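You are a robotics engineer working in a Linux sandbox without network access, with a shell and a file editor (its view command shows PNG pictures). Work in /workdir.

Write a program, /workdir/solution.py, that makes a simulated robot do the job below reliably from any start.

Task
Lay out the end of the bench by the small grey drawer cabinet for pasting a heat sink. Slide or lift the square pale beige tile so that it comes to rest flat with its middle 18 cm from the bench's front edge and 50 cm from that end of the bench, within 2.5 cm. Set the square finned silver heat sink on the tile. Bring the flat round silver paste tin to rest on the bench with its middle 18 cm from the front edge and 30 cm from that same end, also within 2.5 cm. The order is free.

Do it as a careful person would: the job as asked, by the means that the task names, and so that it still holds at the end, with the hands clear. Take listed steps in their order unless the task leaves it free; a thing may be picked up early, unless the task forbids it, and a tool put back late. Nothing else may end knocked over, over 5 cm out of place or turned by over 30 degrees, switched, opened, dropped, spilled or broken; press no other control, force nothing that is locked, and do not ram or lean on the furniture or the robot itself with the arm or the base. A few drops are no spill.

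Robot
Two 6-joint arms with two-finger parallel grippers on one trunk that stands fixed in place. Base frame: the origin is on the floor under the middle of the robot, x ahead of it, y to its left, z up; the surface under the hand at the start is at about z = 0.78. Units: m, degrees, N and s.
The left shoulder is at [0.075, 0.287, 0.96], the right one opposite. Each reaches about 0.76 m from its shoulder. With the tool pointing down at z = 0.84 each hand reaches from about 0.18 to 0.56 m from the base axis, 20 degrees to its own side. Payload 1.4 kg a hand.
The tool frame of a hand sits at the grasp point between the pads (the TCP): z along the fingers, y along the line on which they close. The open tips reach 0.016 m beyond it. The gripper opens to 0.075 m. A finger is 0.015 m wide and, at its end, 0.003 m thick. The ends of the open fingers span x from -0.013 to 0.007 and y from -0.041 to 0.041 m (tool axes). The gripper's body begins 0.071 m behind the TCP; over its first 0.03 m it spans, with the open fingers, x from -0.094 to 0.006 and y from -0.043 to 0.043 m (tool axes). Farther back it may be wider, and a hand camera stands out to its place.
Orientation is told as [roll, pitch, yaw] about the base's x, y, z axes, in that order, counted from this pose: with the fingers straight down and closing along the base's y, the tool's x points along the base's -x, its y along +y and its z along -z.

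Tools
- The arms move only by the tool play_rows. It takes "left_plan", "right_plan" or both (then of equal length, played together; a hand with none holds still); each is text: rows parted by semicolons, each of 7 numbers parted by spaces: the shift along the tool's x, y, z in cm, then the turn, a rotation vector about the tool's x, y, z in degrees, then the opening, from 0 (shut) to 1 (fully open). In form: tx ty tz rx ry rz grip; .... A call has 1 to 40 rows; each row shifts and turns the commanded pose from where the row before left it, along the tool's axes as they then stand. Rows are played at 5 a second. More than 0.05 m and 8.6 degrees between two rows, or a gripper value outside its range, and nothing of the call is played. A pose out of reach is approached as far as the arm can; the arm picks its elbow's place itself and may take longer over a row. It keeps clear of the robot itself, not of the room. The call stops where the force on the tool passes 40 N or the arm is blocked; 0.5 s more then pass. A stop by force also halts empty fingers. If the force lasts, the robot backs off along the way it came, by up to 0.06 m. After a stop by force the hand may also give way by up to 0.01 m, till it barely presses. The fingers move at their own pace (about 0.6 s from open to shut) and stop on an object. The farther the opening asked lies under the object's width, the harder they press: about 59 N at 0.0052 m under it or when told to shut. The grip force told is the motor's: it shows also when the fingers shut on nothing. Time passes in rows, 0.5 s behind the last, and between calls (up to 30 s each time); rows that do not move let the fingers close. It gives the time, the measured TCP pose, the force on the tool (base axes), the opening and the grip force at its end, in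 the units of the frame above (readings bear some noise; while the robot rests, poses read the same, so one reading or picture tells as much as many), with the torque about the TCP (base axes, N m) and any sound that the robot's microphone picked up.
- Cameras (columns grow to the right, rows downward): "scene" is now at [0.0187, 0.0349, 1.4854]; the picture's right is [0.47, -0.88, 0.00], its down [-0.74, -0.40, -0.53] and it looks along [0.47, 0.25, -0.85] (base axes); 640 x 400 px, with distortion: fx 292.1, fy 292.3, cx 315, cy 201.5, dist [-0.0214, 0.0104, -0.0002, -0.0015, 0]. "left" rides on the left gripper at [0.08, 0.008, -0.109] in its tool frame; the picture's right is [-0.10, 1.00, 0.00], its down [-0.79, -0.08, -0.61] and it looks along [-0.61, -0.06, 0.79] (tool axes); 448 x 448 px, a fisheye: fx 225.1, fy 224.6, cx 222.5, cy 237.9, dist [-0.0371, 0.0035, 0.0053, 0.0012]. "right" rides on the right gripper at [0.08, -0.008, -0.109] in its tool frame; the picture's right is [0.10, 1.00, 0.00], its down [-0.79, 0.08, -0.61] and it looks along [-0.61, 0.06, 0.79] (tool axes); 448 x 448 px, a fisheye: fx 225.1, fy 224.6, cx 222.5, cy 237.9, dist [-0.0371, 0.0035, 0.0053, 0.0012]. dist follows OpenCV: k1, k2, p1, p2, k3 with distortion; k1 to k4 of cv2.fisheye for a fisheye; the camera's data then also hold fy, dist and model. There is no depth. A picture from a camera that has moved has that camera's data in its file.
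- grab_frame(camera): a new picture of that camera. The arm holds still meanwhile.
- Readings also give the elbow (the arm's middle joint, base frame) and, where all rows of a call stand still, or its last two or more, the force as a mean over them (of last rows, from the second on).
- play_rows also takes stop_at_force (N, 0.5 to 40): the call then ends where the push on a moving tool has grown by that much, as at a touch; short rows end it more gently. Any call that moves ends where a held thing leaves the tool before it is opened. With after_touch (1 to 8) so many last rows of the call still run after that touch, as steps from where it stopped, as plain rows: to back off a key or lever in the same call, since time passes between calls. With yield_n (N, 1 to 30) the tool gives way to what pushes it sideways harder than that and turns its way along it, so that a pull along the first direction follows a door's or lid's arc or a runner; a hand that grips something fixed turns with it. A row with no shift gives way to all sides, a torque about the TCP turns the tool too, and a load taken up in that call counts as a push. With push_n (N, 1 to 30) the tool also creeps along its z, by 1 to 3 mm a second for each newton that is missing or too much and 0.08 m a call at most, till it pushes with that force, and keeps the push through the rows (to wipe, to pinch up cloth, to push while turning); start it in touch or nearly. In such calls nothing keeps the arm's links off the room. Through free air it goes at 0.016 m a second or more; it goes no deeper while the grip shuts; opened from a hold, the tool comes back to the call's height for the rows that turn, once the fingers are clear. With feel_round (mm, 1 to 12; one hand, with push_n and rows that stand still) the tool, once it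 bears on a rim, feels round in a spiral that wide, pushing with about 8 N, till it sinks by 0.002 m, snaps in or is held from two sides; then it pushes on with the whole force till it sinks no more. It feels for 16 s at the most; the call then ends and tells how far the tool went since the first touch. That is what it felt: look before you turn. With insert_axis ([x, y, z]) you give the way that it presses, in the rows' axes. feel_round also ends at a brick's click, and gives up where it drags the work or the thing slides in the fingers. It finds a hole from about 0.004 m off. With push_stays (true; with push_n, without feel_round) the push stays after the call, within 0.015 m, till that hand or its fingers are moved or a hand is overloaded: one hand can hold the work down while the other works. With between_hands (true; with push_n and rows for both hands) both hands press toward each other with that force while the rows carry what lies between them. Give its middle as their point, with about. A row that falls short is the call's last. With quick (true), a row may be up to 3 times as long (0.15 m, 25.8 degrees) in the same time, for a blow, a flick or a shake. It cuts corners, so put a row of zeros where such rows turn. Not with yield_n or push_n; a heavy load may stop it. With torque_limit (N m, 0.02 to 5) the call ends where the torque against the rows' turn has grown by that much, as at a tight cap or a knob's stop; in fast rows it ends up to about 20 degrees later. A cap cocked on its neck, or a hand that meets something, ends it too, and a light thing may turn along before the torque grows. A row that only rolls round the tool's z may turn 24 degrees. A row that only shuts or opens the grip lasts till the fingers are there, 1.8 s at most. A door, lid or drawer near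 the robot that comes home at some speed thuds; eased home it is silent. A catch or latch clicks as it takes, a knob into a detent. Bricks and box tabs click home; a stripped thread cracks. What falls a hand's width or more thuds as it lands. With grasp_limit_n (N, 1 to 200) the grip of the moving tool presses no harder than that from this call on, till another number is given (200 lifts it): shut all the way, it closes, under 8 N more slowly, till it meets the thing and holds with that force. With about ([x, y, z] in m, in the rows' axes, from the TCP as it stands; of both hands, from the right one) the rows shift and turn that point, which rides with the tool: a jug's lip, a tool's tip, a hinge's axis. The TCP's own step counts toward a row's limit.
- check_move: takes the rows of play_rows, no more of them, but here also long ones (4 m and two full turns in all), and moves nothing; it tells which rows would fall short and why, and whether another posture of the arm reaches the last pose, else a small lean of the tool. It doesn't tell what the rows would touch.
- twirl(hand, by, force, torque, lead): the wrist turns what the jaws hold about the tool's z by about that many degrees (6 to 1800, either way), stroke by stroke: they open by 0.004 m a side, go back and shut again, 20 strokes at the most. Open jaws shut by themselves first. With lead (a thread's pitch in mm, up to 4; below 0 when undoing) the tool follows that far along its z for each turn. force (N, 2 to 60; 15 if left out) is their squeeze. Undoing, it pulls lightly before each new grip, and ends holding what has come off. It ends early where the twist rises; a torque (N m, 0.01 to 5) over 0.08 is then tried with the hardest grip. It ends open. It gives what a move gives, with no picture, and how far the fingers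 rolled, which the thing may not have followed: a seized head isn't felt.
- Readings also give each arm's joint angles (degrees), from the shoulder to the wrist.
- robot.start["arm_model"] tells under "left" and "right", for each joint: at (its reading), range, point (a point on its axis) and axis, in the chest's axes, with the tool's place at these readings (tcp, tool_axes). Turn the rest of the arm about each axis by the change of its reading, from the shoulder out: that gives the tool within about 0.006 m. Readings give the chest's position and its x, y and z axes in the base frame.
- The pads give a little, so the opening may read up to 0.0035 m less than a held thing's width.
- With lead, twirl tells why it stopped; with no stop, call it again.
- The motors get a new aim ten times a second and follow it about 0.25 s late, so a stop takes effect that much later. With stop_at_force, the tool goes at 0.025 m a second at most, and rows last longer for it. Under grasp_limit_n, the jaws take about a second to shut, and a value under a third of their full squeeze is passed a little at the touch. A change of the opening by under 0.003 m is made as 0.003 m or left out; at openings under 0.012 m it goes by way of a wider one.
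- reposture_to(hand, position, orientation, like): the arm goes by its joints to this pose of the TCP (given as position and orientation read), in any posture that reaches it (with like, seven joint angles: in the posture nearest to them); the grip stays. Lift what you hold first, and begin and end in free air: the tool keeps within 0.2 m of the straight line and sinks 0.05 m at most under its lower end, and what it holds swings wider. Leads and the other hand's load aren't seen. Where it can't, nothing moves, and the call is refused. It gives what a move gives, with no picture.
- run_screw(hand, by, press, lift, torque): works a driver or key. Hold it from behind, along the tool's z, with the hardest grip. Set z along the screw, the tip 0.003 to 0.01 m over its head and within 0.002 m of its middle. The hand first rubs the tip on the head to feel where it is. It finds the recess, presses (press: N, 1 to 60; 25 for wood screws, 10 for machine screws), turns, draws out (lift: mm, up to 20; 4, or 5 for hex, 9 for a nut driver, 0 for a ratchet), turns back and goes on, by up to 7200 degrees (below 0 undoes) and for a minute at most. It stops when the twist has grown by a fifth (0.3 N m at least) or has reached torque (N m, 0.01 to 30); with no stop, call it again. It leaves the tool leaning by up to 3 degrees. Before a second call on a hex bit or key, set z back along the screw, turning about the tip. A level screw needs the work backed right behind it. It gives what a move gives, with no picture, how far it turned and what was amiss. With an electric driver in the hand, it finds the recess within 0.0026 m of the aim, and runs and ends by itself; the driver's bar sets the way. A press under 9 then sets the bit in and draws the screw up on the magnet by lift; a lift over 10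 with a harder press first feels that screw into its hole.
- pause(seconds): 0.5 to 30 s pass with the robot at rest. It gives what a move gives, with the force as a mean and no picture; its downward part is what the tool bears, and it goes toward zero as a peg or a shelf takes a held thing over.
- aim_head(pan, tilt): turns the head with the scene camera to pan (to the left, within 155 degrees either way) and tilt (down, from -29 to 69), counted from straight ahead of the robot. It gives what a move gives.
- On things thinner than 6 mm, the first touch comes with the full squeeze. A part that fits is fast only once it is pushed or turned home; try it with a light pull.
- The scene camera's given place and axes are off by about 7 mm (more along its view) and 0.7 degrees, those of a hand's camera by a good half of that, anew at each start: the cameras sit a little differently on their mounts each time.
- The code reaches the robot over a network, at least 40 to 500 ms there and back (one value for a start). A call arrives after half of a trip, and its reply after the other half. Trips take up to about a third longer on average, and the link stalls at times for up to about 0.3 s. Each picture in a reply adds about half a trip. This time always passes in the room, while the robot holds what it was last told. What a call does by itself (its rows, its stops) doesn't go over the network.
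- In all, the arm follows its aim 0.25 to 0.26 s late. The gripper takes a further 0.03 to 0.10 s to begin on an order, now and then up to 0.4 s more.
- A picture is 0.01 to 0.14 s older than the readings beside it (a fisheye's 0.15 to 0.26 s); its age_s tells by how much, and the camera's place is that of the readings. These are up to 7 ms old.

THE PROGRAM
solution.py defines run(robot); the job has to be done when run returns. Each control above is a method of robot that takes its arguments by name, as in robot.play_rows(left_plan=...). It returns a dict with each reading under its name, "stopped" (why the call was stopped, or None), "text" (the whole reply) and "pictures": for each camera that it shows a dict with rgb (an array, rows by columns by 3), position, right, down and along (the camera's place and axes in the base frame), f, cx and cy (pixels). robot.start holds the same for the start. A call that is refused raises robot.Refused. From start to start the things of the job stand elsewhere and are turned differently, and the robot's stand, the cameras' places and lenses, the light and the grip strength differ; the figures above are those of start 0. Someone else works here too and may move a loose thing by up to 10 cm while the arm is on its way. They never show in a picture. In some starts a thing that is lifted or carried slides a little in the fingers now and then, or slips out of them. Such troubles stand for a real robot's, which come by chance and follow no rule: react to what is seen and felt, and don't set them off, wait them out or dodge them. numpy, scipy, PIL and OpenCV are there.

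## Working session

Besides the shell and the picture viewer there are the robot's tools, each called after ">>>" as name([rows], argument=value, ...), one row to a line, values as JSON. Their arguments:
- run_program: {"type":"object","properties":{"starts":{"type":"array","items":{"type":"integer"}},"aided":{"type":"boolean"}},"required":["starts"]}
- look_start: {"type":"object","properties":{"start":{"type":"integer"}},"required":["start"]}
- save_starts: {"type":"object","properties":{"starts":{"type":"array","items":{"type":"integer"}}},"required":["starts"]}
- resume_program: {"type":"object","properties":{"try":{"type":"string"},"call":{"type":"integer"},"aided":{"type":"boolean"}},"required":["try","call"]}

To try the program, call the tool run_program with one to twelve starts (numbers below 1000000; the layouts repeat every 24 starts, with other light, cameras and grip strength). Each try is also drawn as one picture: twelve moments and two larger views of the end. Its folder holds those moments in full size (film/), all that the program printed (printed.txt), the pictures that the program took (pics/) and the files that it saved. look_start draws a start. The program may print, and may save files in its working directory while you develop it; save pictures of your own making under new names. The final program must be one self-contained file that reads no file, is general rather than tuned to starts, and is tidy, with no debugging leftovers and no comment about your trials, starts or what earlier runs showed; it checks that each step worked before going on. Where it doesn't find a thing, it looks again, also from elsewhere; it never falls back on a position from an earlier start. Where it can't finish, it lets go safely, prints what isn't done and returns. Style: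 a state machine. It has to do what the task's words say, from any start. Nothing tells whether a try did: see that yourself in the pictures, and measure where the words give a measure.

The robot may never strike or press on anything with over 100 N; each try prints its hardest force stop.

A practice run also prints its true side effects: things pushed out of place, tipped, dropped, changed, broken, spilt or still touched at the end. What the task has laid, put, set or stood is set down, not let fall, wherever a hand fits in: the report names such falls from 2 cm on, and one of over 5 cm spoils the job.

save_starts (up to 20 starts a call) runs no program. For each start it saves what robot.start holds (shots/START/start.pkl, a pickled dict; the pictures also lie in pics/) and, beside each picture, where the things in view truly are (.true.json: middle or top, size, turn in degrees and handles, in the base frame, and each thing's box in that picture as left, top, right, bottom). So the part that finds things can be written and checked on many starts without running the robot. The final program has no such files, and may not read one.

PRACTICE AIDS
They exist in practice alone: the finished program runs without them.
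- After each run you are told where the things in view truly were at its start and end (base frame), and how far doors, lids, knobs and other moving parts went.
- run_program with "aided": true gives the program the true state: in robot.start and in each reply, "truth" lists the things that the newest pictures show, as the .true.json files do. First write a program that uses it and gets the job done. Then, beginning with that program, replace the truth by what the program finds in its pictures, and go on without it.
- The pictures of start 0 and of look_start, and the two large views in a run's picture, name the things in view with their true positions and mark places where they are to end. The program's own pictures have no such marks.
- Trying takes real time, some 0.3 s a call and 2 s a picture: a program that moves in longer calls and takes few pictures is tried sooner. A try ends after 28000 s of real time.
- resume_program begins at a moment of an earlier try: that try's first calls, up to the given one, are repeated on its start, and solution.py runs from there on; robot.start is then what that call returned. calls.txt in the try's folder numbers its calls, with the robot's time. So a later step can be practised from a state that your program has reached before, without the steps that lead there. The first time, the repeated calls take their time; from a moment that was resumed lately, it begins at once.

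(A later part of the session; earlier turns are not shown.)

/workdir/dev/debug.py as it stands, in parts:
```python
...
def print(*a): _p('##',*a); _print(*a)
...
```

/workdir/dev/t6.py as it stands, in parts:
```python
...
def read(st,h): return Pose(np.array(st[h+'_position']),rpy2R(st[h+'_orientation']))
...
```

View /workdir/runs/033_start89/film.png

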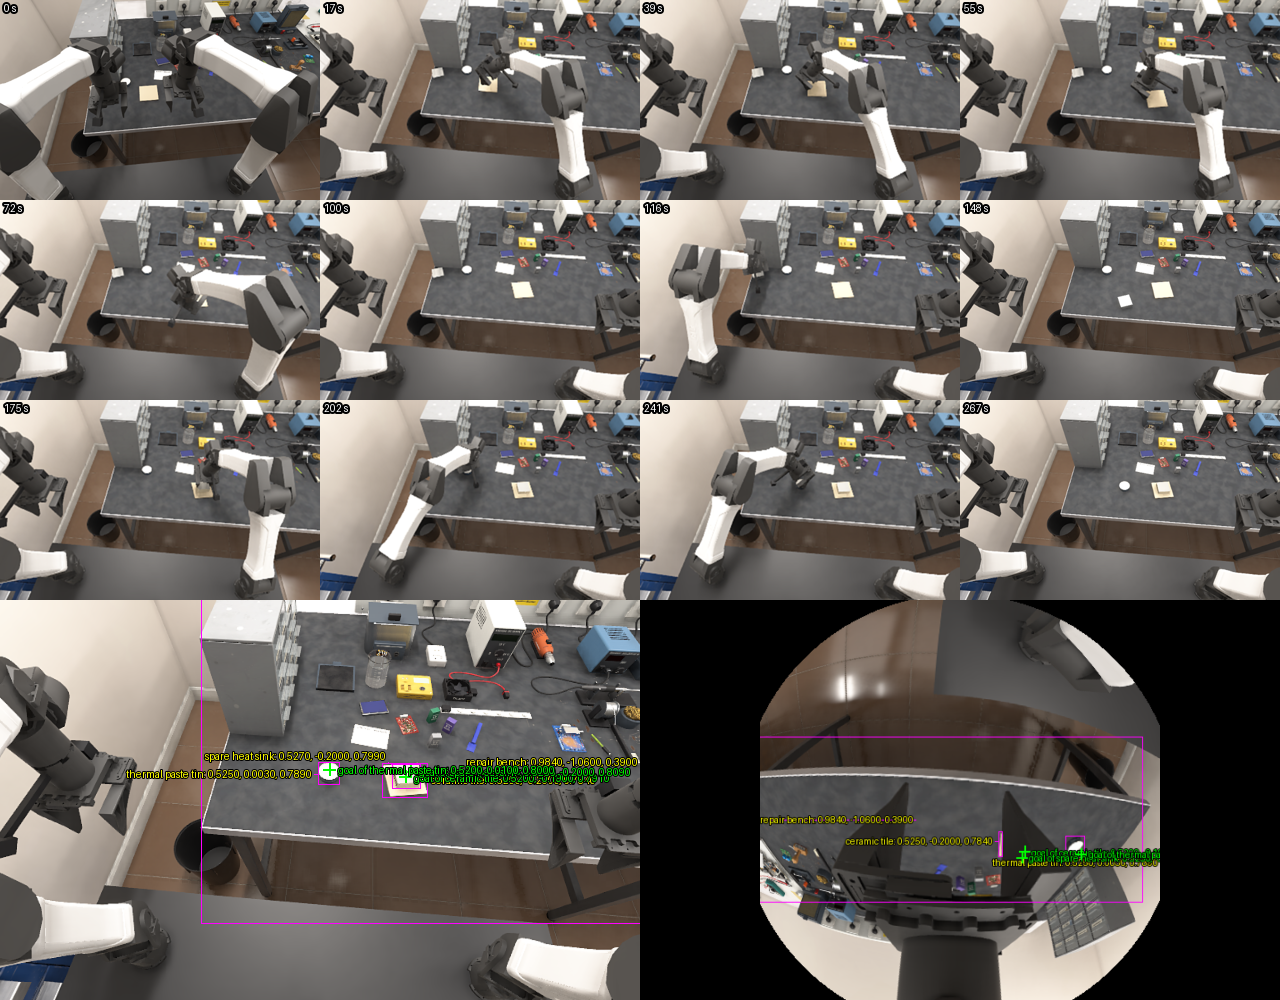

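View /workdir/runs/033_start86/film.png

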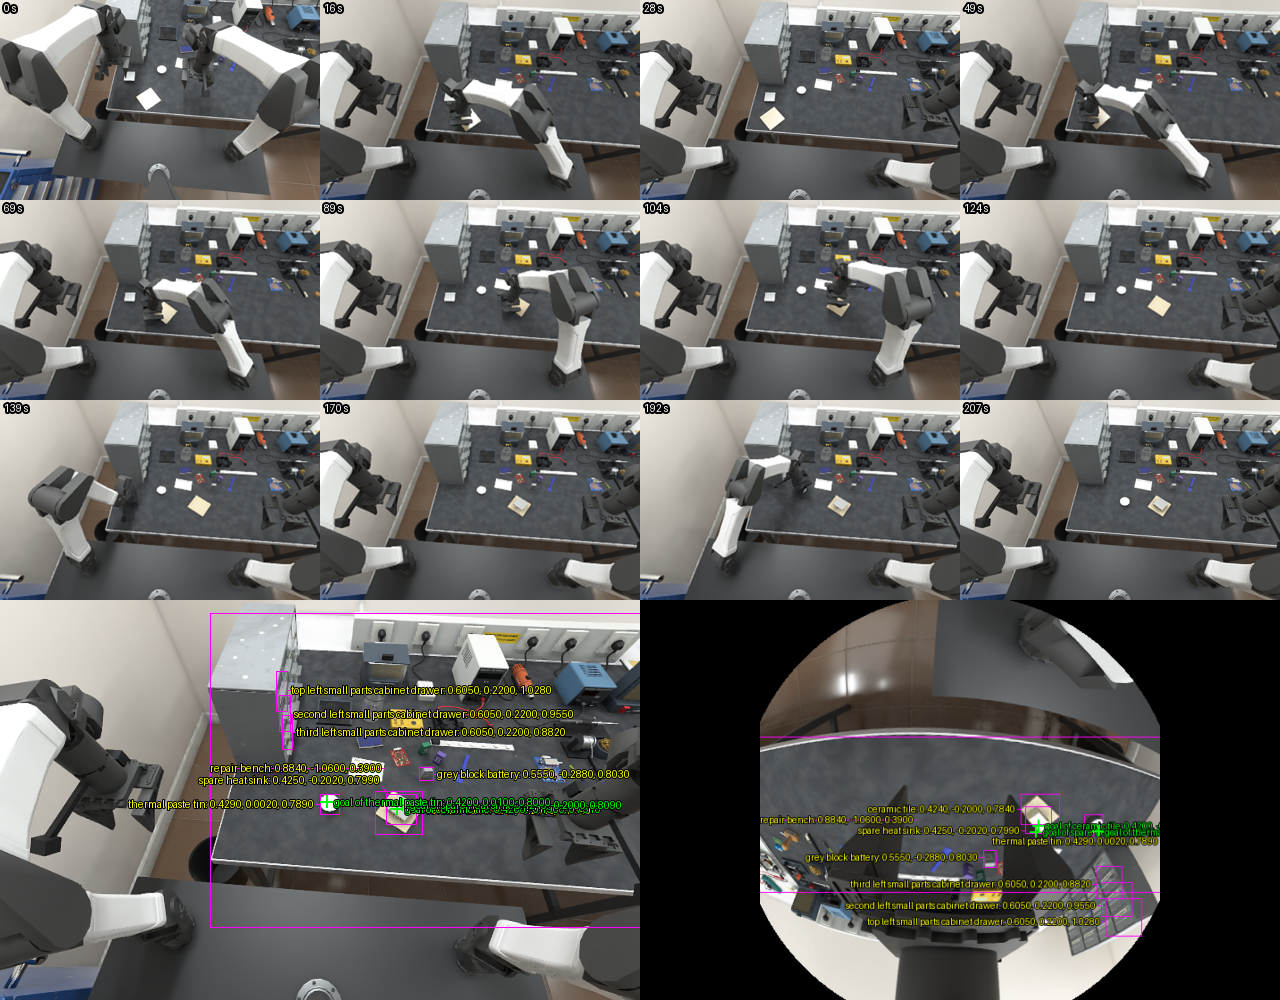

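```bash
cd /workdir && python3 -m pyflakes solution.py 2>&1 | head; grep -n -i -E "truth|open\(|pickle|imwrite|\.save|debug|trial|start [0-9]|earlier|TODO|XXX" solution.py; python3 - <<'E'
import ast,re,collections
s=open('solution.py').read()
t=ast.parse(s)
names=[]
for n in ast.walk(t):
    if isinstance(n,(ast.FunctionDef,ast.ClassDef)): names.append(n.name)
for n in t.body:
    if isinstance(n,ast.Assign):
        for x in n.targets:
            for y in ast.walk(x):
                if isinstance(y,ast.Name): names.append(y.id)
for n in set(names):
    c=len(re.findall(r'\b'+re.escape(n)+r'\b',s))
    if c<2 and not n.startswith('__'): print('used once:',n)
E
sed -n 1,560p solution.py
```

```text
python3.13: No module named pyflakes
"""Lay out the end of the bench for pasting a heat sink.

A state machine surveys the bench with the head camera, picks the next step (push the tile, carry the
heat sink, carry the tin), does it under the eye of a hand camera, and surveys again until all is in place.
"""
import copy
import itertools
from dataclasses import dataclass, replace
from enum import Enum

import cv2
import numpy as np
from scipy import ndimage
from scipy.spatial.transform import Rotation

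BENCH_Z = 0.78
UP = np.array([0.0, 0.0, 1.0])
HANDS = ("left", "right")


# ---------------------------------------------------------------- geometry

def turn(rotvec):
    return Rotation.from_rotvec(rotvec).as_matrix()


def rotvec(matrix):
    return Rotation.from_matrix(matrix).as_rotvec()


def heading(angle):
    return np.array([np.cos(angle), np.sin(angle)])


def bearing(vector):
    return float(np.arctan2(vector[1], vector[0]))


def wrap(angle, period=2 * np.pi):
    return (angle + period / 2) % period - period / 2


def at_height(xy, z):
    xy = np.asarray(xy, float)
    return np.concatenate([xy, np.broadcast_to(z, xy.shape[:-1])[..., None]], axis=-1)


def length(vector):
    return np.linalg.norm(vector, axis=-1)


@dataclass(frozen=True)
class Shape:
    name: str
    width: float
    height: float
    is_round: bool
    bevel: float = 0.0

    @property
    def radius(self):
        return self.width / 2 * (1 if self.is_round else np.sqrt(2))


TILE = Shape("tile", 0.100, 0.008, False)
SINK = Shape("heat sink", 0.060, 0.023, False)
TIN = Shape("paste tin", 0.055, 0.018, True, bevel=0.0009)
SHAPES = (TILE, SINK, TIN)
GOALS = {TILE: (0.18, 0.50), TIN: (0.18, 0.30)}  # from the bench's front edge and from its end


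@dataclass
class Thing:
    """A thing that lies flat: its middle, its turn and the height of what it rests on."""
    shape: Shape
    xy: np.ndarray
    yaw: float = 0.0
    foot: float = BENCH_Z
    match: float = 0.0

    @property
    def top(self):
        return self.foot + self.shape.height

    def outline(self, count=48):
        """Points along the outline in the plane, and their outward normals."""
        half = self.shape.width / 2
        if self.shape.is_round:
            normals = heading(np.arange(count) * 2 * np.pi / count).T
            return self.xy + half * normals, normals
        per_side = count // 4
        angles = np.repeat(self.yaw + np.arange(4) * np.pi / 2, per_side)
        along = np.tile(np.linspace(-0.85, 0.85, per_side), 4)[:, None]
        normals = heading(angles).T
        return self.xy + half * (normals + along * heading(angles + np.pi / 2).T), normals

    def corners(self):
        """Points in the plane whose hull is the footprint."""
        count = 12 if self.shape.is_round else 4
        return self.xy + self.shape.radius * heading(self.yaw + (np.arange(count) + 0.5) * 2 * np.pi / count).T

    def block(self):
        """Points whose hull is the whole thing."""
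        return np.vstack([at_height(self.corners(), z) for z in (self.foot, self.top)])

    def gap(self, xy):
        """Signed distance of points in the plane from the outline."""
        offset = np.asarray(xy)[..., :2] - self.xy
        if self.shape.is_round:
            return length(offset) - self.shape.width / 2
        local = np.abs(offset @ np.array([heading(self.yaw), heading(self.yaw + np.pi / 2)]).T)
        local -= self.shape.width / 2
        return length(np.maximum(local, 0)) + np.minimum(local.max(axis=-1), 0)


# ---------------------------------------------------------------- pictures

class View:
    """A picture with the model of the camera that took it."""

    def __init__(self, picture):
        self.rgb = np.asarray(picture["rgb"], np.float32)
        self.grey = cv2.GaussianBlur(self.rgb.mean(axis=2), (0, 0), 0.6)
        self.position = np.array(picture["position"], float)
        axes = np.array([picture["right"], picture["down"], picture["along"]], float).T
        self.axes = Rotation.from_matrix(axes).as_matrix()
        self.focal = np.array([picture["f"], picture.get("fy", picture["f"])])
        self.centre = np.array([picture["cx"], picture["cy"]])
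        self.dist = np.array(picture.get("dist", np.zeros(5)), float)
        self.fisheye = picture.get("model") == "fisheye"
        self.usable = np.ones(self.grey.shape, np.float32)

    def project(self, points):
        local = (np.asarray(points) - self.position) @ self.axes
        if self.fisheye:
            radius = np.hypot(local[..., 0], local[..., 1]) + 1e-12
            angle = np.arctan2(radius, local[..., 2])
            bent = angle * np.polyval([*self.dist[3::-1], 1], angle ** 2)
            return local[..., :2] * (bent / radius)[..., None] * self.focal + self.centre
        depth = np.maximum(local[..., 2], 1e-3)
        x, y = local[..., 0] / depth, local[..., 1] / depth
        k1, k2, p1, p2, k3 = self.dist
        r2 = np.minimum(x * x + y * y, 4.0)
        scale = np.polyval([k3, k2, k1, 1], r2)
        bent = [x * scale + 2 * p1 * x * y + p2 * (r2 + 2 * x * x), y * scale + p1 * (r2 + 2 * y * y) + 2 * p2 * x * y]
        return np.stack(bent, axis=-1) * self.focal + self.centre

    def sample(self, pixels, image=None):
        image = self.grey if image is None else image
        return ndimage.map_coordinates(image, [pixels[..., 1], pixels[..., 0]], order=1, cval=0.0)

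    def sees(self, pixels):
        return self.sample(pixels, self.usable) > 0.99

    def without(self, *hulls, margin=2):
        """The same view, with the hulls of these sets of points masked out."""
        hidden = np.zeros(self.grey.shape, np.uint8)
        for hull in hulls:
            cv2.fillConvexPoly(hidden, cv2.convexHull(np.round(self.project(hull)).astype(np.int32)), 1)
        view = copy.copy(self)
        view.usable = self.usable * ~ndimage.binary_dilation(hidden, iterations=margin)
        return view

    def crossings(self, points, ways):
        """The pixels of edge points, and the edge's normals in the picture, toward its dark side."""
        pixels = self.project(points)
        along = self.project(points + ways[:, 1] * 1e-3) - pixels
        normals = along[:, ::-1] * [1, -1] / (length(along)[:, None] + 1e-12)
        outward = self.project(points + ways[:, 0] * 1e-3) - pixels
        return pixels, normals * np.sign((normals * outward).sum(axis=1))[:, None]

    def edges(self, points, ways, reach):
        """Look across expected edges from bright to dark, up to reach pixels each way.

        Gives the pixel where each edge was found, its normal in the picture and its strength (0 to 1; nan if hidden).
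        """
        pixels, normals = self.crossings(points, ways)
        steps = np.arange(-reach - 1, reach + 1.01, 0.5)
        track = pixels[:, None] + steps[:, None] * normals[:, None]
        profile = self.sample(track)
        drop = profile[:, :-4] - profile[:, 4:]
        steps = steps[2:-2]
        best = np.argmax((drop * np.exp(-0.5 * (steps / (1.2 * reach)) ** 2))[:, 1:-1], axis=1) + 1
        rows = np.arange(len(points))
        before, peak, after = drop[rows, best - 1], drop[rows, best], drop[rows, best + 1]
        fine = np.clip(0.5 * (after - before) / np.maximum(2 * peak - before - after, 1e-6), -1, 1)
        found = pixels + (steps[best] + 0.5 * fine)[:, None] * normals
        seen = self.sees(track[rows, best]) & self.sees(track[rows, best + 4]) & self.sees(pixels)
        strength = np.clip(peak / (0.2 * profile[rows, best + 4] + 6), 0, 1)
        return found, normals, np.where(seen, strength, np.nan)


def rim(xy, normals, z):
    """Edge points at height z, each with the way to its dark side and the way along it."""
    ways = np.stack([at_height(normals, 0.0), at_height(normals[:, ::-1] * [-1, 1], 0.0)], axis=1)
    return at_height(xy, z), ways


def fit_edges(view, model, spread, reaches, start=0.0, slop=0.9):
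    """Adjust the parameters of model (likely within spread of zero) till its edges lie on those in view.

    Gives the parameters, the share of the visible edge that was met within slop pixels, and the visible share.
    An edge before a background as bright as the thing itself isn't visible.
    """
    spread = np.asarray(spread, float)
    params = np.zeros(len(spread)) + start
    for reach in reaches:
        found, normals, strength = view.edges(*model(params), reach)
        strength = np.nan_to_num(strength)

        def misses(p):
            return ((view.project(model(p)[0]) - found) * normals).sum(axis=1)

        miss = misses(params)
        slope = np.stack([(misses(params + 0.01 * step) - miss) / 0.01 for step in np.diag(spread)], axis=1)
        change = np.zeros(len(spread))
        for softness in (reach, reach / 2, reach / 4):
            weight = strength ** 2 / (1 + ((miss + slope @ change) / softness) ** 2)
            change = -np.linalg.solve(slope.T @ (weight[:, None] * slope) + np.eye(len(spread)),
                                      slope.T @ (weight * miss) + params / spread)
        params = params + change * spread
    points, ways = model(params)
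    found, normals, strength = view.edges(points, ways, 2 + np.ceil(np.max(slop)))
    pixels = view.project(points)
    met = strength * np.exp(-0.5 * (length(found - pixels) / slop) ** 4)
    seen = ~np.isnan(strength)
    if np.any(met > 0.7):
        inside, outside = (view.sample(pixels + side * normals) for side in (-1.5, 2.5))
        seen &= (met > 0.7) | (np.minimum(inside, outside) < 0.7 * np.median(inside[met > 0.7]))
    return params, float(met[seen].mean()) if seen.any() else 0.0, float(seen.mean())


class Plan:
    """A grid over the bench; rows run along the base's x, columns along its y."""

    def __init__(self, low, high, cell):
        self.low, self.cell = np.array(low, float), cell
        axes = [np.arange(a, b, cell) for a, b in zip(low, high)]
        self.xy = np.stack(np.meshgrid(*axes, indexing="ij"), axis=-1)

    def index(self, xy):
        index = np.round((np.asarray(xy)[..., :2] - self.low) / self.cell).astype(int)
        return tuple(np.clip(index[..., k], 0, self.xy.shape[k] - 1) for k in (0, 1))


def guesses(view, shape, plan, foot, allowed, count=4, least=0.2):
    """The places on the plan where the picture looks most like the bright top of the shape."""
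    pixels = view.project(at_height(plan.xy, foot + shape.height))
    flat = cv2.GaussianBlur(np.log(view.sample(pixels) + 20), (0, 0), 1.0)
    slope = np.stack(np.gradient(flat), axis=-1)
    slope *= ndimage.binary_erosion(view.sees(pixels), iterations=2)[..., None] / (length(slope)[..., None] + 0.04)
    half = int(shape.radius / plan.cell) + 2
    yaws = [0.0] if shape.is_round else np.radians(np.arange(0, 90, 6))
    scores = np.zeros((len(yaws), *flat.shape), np.float32)
    for score, yaw in zip(scores, yaws):
        xy, normals = Thing(shape, np.zeros(2), yaw).outline(96)
        kernel = np.zeros((2 * half + 1, 2 * half + 1, 2), np.float32)
        np.add.at(kernel, tuple((np.round(xy / plan.cell).astype(int) + half).T), -normals / len(xy))
        for k in (0, 1):
            score += cv2.filter2D(slope[..., k], -1, kernel[..., k], borderType=cv2.BORDER_CONSTANT)
    best = scores.max(axis=0) * allowed
    things = []
    for _ in range(count):
        cell = np.unravel_index(np.argmax(best), best.shape)
        if best[cell] < least:
            break
        things.append(Thing(shape, plan.xy[cell], yaws[np.argmax(scores[:, cell[0], cell[1]])], foot, best[cell]))
        best[length(plan.xy - plan.xy[cell]) < 0.012] = 0
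    return things


def settle(view, guess):
    """Fit a guess to the picture; match tells how well shape and size agree."""
    def placed(p):
        return replace(guess, xy=guess.xy + p[:2], yaw=guess.yaw + p[2])

    def model(p):
        thing = placed(p)
        xy, normals = thing.outline()
        return rim(xy + p[3] * normals, normals, thing.top)

    params, met, seen = fit_edges(view, model, (0.01, 0.01, 0.2, 0.0004 + guess.shape.bevel / 2), (3, 2, 2))
    return replace(placed(params), match=met * seen)


# ---------------------------------------------------------------- the bench

TRIM_WIDTH = 0.0036


@dataclass
class Bench:
    """The bench's front corner at the cabinet's end, and the ways into and along the bench from there.

    cabinet holds how far the cabinet's near side is from the front edge, and its drawer face from the end.
    """
    corner: np.ndarray
    inward: np.ndarray
    along: np.ndarray
    cabinet: tuple = None

    def place(self, from_front, from_end):
        return self.corner + np.multiply.outer(from_front, self.inward) + np.multiply.outer(from_end, self.along)

    def measure(self, xy):
        """Distances of points from the front edge and from the end."""
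        offset = np.asarray(xy)[..., :2] - self.corner
        return offset @ self.inward, offset @ self.along


def trim_strength(view, xy, inward):
    """How clearly the thin bright trim of the dark bench top runs through these points (0 to 1)."""
    def grey(shift):
        return view.sample(view.project(at_height(xy + shift * inward, BENCH_Z)))

    trim, mat, beyond = grey(0.0), np.maximum(grey(0.008), grey(0.016)), grey(-0.008)
    return np.clip(np.minimum(trim - mat, 2 * (trim - beyond)) / (0.6 * mat + 20), 0, 1)


def find_trim(view, origin, inward_angle, angles, offsets, span):
    """The best straight run of trim, as a point on it and its inward normal; None if there is none."""
    best = (0.0, None, None)
    for angle in inward_angle + angles:
        inward, along = heading(angle), heading(angle - np.pi / 2)
        xy = origin + offsets[:, None, None] * inward + span[:, None] * along
        score = trim_strength(view, xy, inward).mean(axis=1)
        if score.max() > best[0]:
            best = (score.max(), xy[np.argmax(score)], inward)
    score, xy, inward = best
    if score < 0.3:
        return None
    shifts = np.linspace(-0.008, 0.008, 33)
    profile = view.sample(view.project(at_height(xy[:, None] + shifts[:, None] * inward, BENCH_Z)))
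    weight = np.maximum(profile - (0.6 * profile.max(axis=1) + 0.4 * profile.min(axis=1))[:, None], 1e-6)
    xy = xy + (weight @ shifts / weight.sum(axis=1))[:, None] * inward
    xy = xy[trim_strength(view, xy, inward) > 0.3]
    if len(xy) < 12:
        return None
    line = cv2.fitLine((xy * 1000).astype(np.float32), cv2.DIST_HUBER, 1.0, 0.01, 0.001).ravel().astype(float)
    normal = np.array([-line[1], line[0]])
    return line[2:] / 1000, normal * np.sign(normal @ inward)


def find_cabinet(view, bench):
    """The cabinet stands where the end's trim stops and a lighter wall rises from the bench top."""
    def shade(from_front, from_end, z):
        from_front, from_end, z = np.broadcast_arrays(from_front, from_end, z)
        pixels = view.project(at_height(bench.place(from_front, from_end), z))
        return np.where(view.sees(pixels), np.log(view.sample(pixels) + 10), np.nan)

    depths = np.arange(0.16, 0.48, 0.002)
    across = np.linspace(0.015, 0.13, 24)
    rise = shade(depths[:, None] + 0.005, across, BENCH_Z) - shade(depths[:, None] - 0.005, across, BENCH_Z)
    trim = trim_strength(view, bench.place(depths, np.full_like(depths, TRIM_WIDTH / 2)), bench.along)
    trim[np.isnan(shade(depths, 0.01, BENCH_Z))] = 0.5
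    trim_stops = np.convolve(np.pad(trim, 15, mode="edge"), np.sign(np.arange(-15, 16)) / 15, mode="valid")
    score = np.nan_to_num(np.tanh(rise / 0.15)).mean(axis=1) + trim_stops
    if score.max() < 0.5:
        return None
    depth = depths[np.argmax(score)]
    widths = np.arange(0.08, 0.30, 0.002)
    heights = BENCH_Z + np.linspace(0.03, 0.22, 40)
    step = shade(depth, widths[:, None] + 0.002, heights) - shade(depth, widths[:, None] - 0.002, heights)
    edge = np.nan_to_num(np.tanh(np.abs(step) / 0.12)).mean(axis=1)
    return depth, widths[np.argmax(edge > 0.7 * edge.max())] + 0.004


def find_bench(view):
    front = find_trim(view, np.zeros(2), 0.0, np.radians(np.arange(-20, 20.1, 0.5)),
                      np.arange(0.14, 0.50, 0.002), np.linspace(-0.22, 0.35, 90))
    if front is None:
        return None
    on_front, inward = front
    along = heading(bearing(inward) - np.pi / 2)
    end = find_trim(view, on_front, bearing(along), np.radians(np.arange(-4, 4.1, 0.5)),
                    np.arange(-0.75, -0.15, 0.002), -np.linspace(0.01, 0.28, 70))
    if end is None:
        return None
    on_end, end_normal = end
    corner = np.linalg.solve([inward, end_normal], [inward @ on_front, end_normal @ on_end])
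    return Bench(corner - (inward + along) * TRIM_WIDTH / 2, inward, along)


# ---------------------------------------------------------------- the hand cameras

FULL_OPENING = 0.075
FINGER_INNER_EDGE = np.array([[-0.0046, 0.0375, 0.016], [-0.0186, 0.0375, 0.0], [-0.0377, 0.0375, -0.03]])
FINGER_OUTER_EDGE = np.array([[0.005, 0.0411, 0.016], [0.005, 0.0467, -0.012], [0.005, 0.0562, -0.034],
                              [0.005, 0.0618, -0.048]])
FINGER_ROOT = np.array([[0.005, 0.064, -0.066], [-0.055, 0.064, -0.066], [-0.055, 0.0375, -0.05]])


@dataclass
class Pose:
    position: np.ndarray
    axes: np.ndarray

    def apply(self, points):
        return self.position + np.asarray(points) @ self.axes.T

    def local(self, points):
        return (np.asarray(points) - self.position) @ self.axes

    def shifted(self, shift):
        return Pose(self.position + shift, self.axes)

    def spun(self, angle, pivot):
        """This pose, turned about the vertical through a point."""
        spin = turn(UP * angle)
        return Pose(pivot + spin @ (self.position - pivot), spin @ self.axes)


def finger(points, side, opening):
    """Points of the fully open finger, moved to the given side and opening."""
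    return (points - [0, (FULL_OPENING - opening) / 2, 0]) * [1, side, 1]


def finger_edges(opening):
    points, ways = [], []
    for side, (edge, dark) in itertools.product((1, -1), ((FINGER_INNER_EDGE, (1, 0, 0)),
                                                          (FINGER_OUTER_EDGE, (0, -1, 0)))):
        edge = finger(edge, side, opening)
        for start, end in zip(edge, edge[1:]):
            points += [start + share * (end - start) for share in np.linspace(0.1, 0.9, 7)]
            ways += [[np.multiply(dark, [1, side, 1]), (end - start) / length(end - start)]] * 7
    return np.array(points), np.array(ways)


class Eye:
    """A hand camera; its true seat on the gripper is learnt from where it sees the open fingers."""

    def __init__(self):
        self.seat, self.certainty = np.zeros(6), 0.5

    def view(self, picture, read, opening):
        """The picture in the tool's frame, with the gripper itself masked out."""
        view = View(picture)
        view.position = read.axes.T @ (view.position - read.position)
        view.axes = read.axes.T @ view.axes
        if opening > FULL_OPENING - 0.002 and self.certainty < 0.9:
            self.learn_seat(view, opening)
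        view.position, view.axes = view.position + self.seat[:3], turn(self.seat[3:]) @ view.axes
        hull = np.vstack([FINGER_INNER_EDGE, FINGER_OUTER_EDGE, FINGER_ROOT])
        body = np.array(list(itertools.product((0.008, -0.09), np.linspace(-0.07, 0.07, 5), (-0.062, -0.2))))
        rows, columns = np.indices(view.grey.shape)
        view.usable *= np.hypot(columns - view.centre[0], rows - view.centre[1]) < view.focal[0]
        return view.without(finger(hull, 1, opening), finger(hull, -1, opening), body)

    def learn_seat(self, view, opening):
        points, ways = finger_edges(opening)
        shifts = np.array(list(itertools.product(np.arange(-0.014, 0.0141, 0.002), repeat=3)))[:, None]
        across = ways[:, 0] * [0.0045, 0.0015, 0]
        bright, dark = (view.sample(view.project(points + sign * across - shifts)) + 8 for sign in (-1, 1))
        rough = shifts[np.argmax(np.tanh(4 * np.log(bright / dark)).mean(axis=1)), 0]

        def model(p):
            return (points - rough - p[:3] - view.position) @ turn(p[3:]) + view.position, ways

        params, met, _ = fit_edges(view, model, [0.004] * 3 + [0.005] * 3, (4, 3, 2, 2))
        if met > self.certainty:
            self.seat, self.certainty = np.concatenate([rough + params[:3], params[3:]]), met


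def mounted(view, pose):
    """A view given in the tool's frame, as it stands in the room when the tool is at pose."""
    placed = copy.copy(view)
    placed.position, placed.axes = pose.apply(view.position), pose.axes @ view.axes
    return placed


def thing_edges(thing):
    """A mark: edge points, their ways, and the width of the bevel at each."""
    xy, normals = thing.outline()
    return *rim(xy, normals, thing.top), np.full(len(xy), thing.shape.bevel)


def bench_edges(bench):
    """The inner sides of the trim along the front and along the end, as marks."""
    front = bench.place(np.full(40, TRIM_WIDTH), np.linspace(0.02, 0.7, 40))
    end = bench.place(np.linspace(0.02, bench.cabinet[0] - 0.03, 24), np.full(24, TRIM_WIDTH))
    return [(*rim(xy, np.tile(normal, (len(xy), 1)), BENCH_Z), np.zeros(len(xy)))
            for xy, normal in ((front, bench.inward), (end, bench.along))]


def fit_pose(view, pose, marks, reaches, shift, tilt, yaw, height=None):
    """The tool's pose from which the edges in marks lie where the hand camera sees them.

    shift, tilt and yaw tell how far from pose it is likely to be; height is its likeliest height.
    A bevel is as bright as the top from close above, but merges with the dark side from afar or from low down.
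    """
    points, ways, bevel = (np.concatenate(part) for part in zip(*marks))
    placed = mounted(view, pose)
    ranges = length(placed.position - points)
    dark = np.maximum(np.interp((placed.position[2] - points[:, 2]) / ranges, (0.26, 0.57), (1, 0)),
                      np.interp(ranges, (0.15, 0.19), (0, 0.8)))
    points = points - (dark * bevel)[:, None] * ways[:, 0]
    likely = at_height(pose.position[:2], pose.position[2] if height is None else height)

    def model(p):
        spin = turn(p[3:])
        return (points - likely - p[:3]) @ spin + pose.position, ways @ spin

    params, met, seen = fit_edges(placed, model, [shift, shift, shift / 2, tilt, tilt, yaw], reaches,
                                  np.pad(pose.position - likely, (0, 3)), 0.9 + bevel * view.focal[0] / ranges)
    return Pose(likely + params[:3], turn(params[3:]) @ pose.axes), met, seen


def agreement(view, pose, mark):
    """The share of a mark's visible edge that lies where it should, and the share that is visible."""
    return fit_pose(view, pose, [mark], (3, 2), 0.0006, 0.001, 0.001)[1:]


def sight_thing(view, pose, thing, window, tilt=0.003):
    """The tool's pose relative to a thing that is expected within window of where it should appear."""
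    plan = Plan(thing.xy - window - thing.shape.radius - 0.01, thing.xy + window + thing.shape.radius + 0.01, 0.0015)
    near = length(plan.xy - thing.xy) < window
    starts = [(np.inf, pose)]
    for rise in np.arange(-3, 4) * min(window / 5, 0.006):
        for guess in guesses(mounted(view, pose), thing.shape, plan, thing.foot + rise, near, count=2):
            twist = 0.0 if thing.shape.is_round else wrap(thing.yaw - guess.yaw, np.pi / 2)
            spin = turn(UP * np.clip(twist, -0.2, 0.2))
            position = at_height(thing.xy, thing.top) + spin @ (pose.position - at_height(guess.xy, guess.top))
            starts.append((guess.match, Pose(position, spin @ pose.axes)))
    fits = []
    for _, start in sorted(starts, key=lambda item: -item[0])[:6]:
        fitted, met, seen = fit_pose(view, start, [thing_edges(thing)], (6, 4, 3, 2, 2), window / 4, tilt,
                                     0.003 if thing.shape.is_round else 0.06, pose.position[2])
        shift, twist = fitted.position - pose.position, rotvec(fitted.axes @ pose.axes.T)
        if met > 0.72 and seen > 0.35 and length(twist) < 0.25 and abs(shift[2]) < 0.03:
            fits.append((met * seen - 2.5 * length(shift), fitted))
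    return max(fits, key=lambda fit: fit[0])[1] if fits else None


def likely_turns(view, pose, rough, pivot, marks, count=4):
    """Poses that see the pivot as rough does, turned a little from pose so that the marks come near edges."""
    points, ways, _ = (np.concatenate(part) for part in zip(*marks))
    normals = mounted(view, rough).crossings(points, ways)[1]
    spins = np.radians(list(itertools.product(np.arange(-7.5, 7.6, 1.5), repeat=3)))
    axes = turn(spins) @ pose.axes
    pixels = view.project((points - pivot) @ axes + rough.local(pivot))
    score = 0.0
    for size in (3, 7):
        bright = view.sample(pixels - size / 2 * normals, ndimage.maximum_filter(view.grey, size))
        dark = view.sample(pixels + size / 2 * normals, ndimage.minimum_filter(view.grey, size))
        score += (np.clip((bright - dark) / (0.6 * dark + 25), 0, 1) * view.sees(pixels)).sum(axis=1)
    score -= 300 * length(spins) ** 2
    poses = []
    for _ in range(count):
        best = np.argmax(score)
        poses.append(Pose(pivot - axes[best] @ rough.local(pivot), axes[best]))
        score[length(spins - spins[best]) < 0.05] = -np.inf
    return poses


def sight(view, pose, thing, marks, window):
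    """The tool's pose on the map, from the thing and from other marks in view.

    Gives the pose (None if the thing isn't there) and whether the other marks bear it out.
    """
    rough = sight_thing(view, pose, thing, window, tilt=0.03)
```

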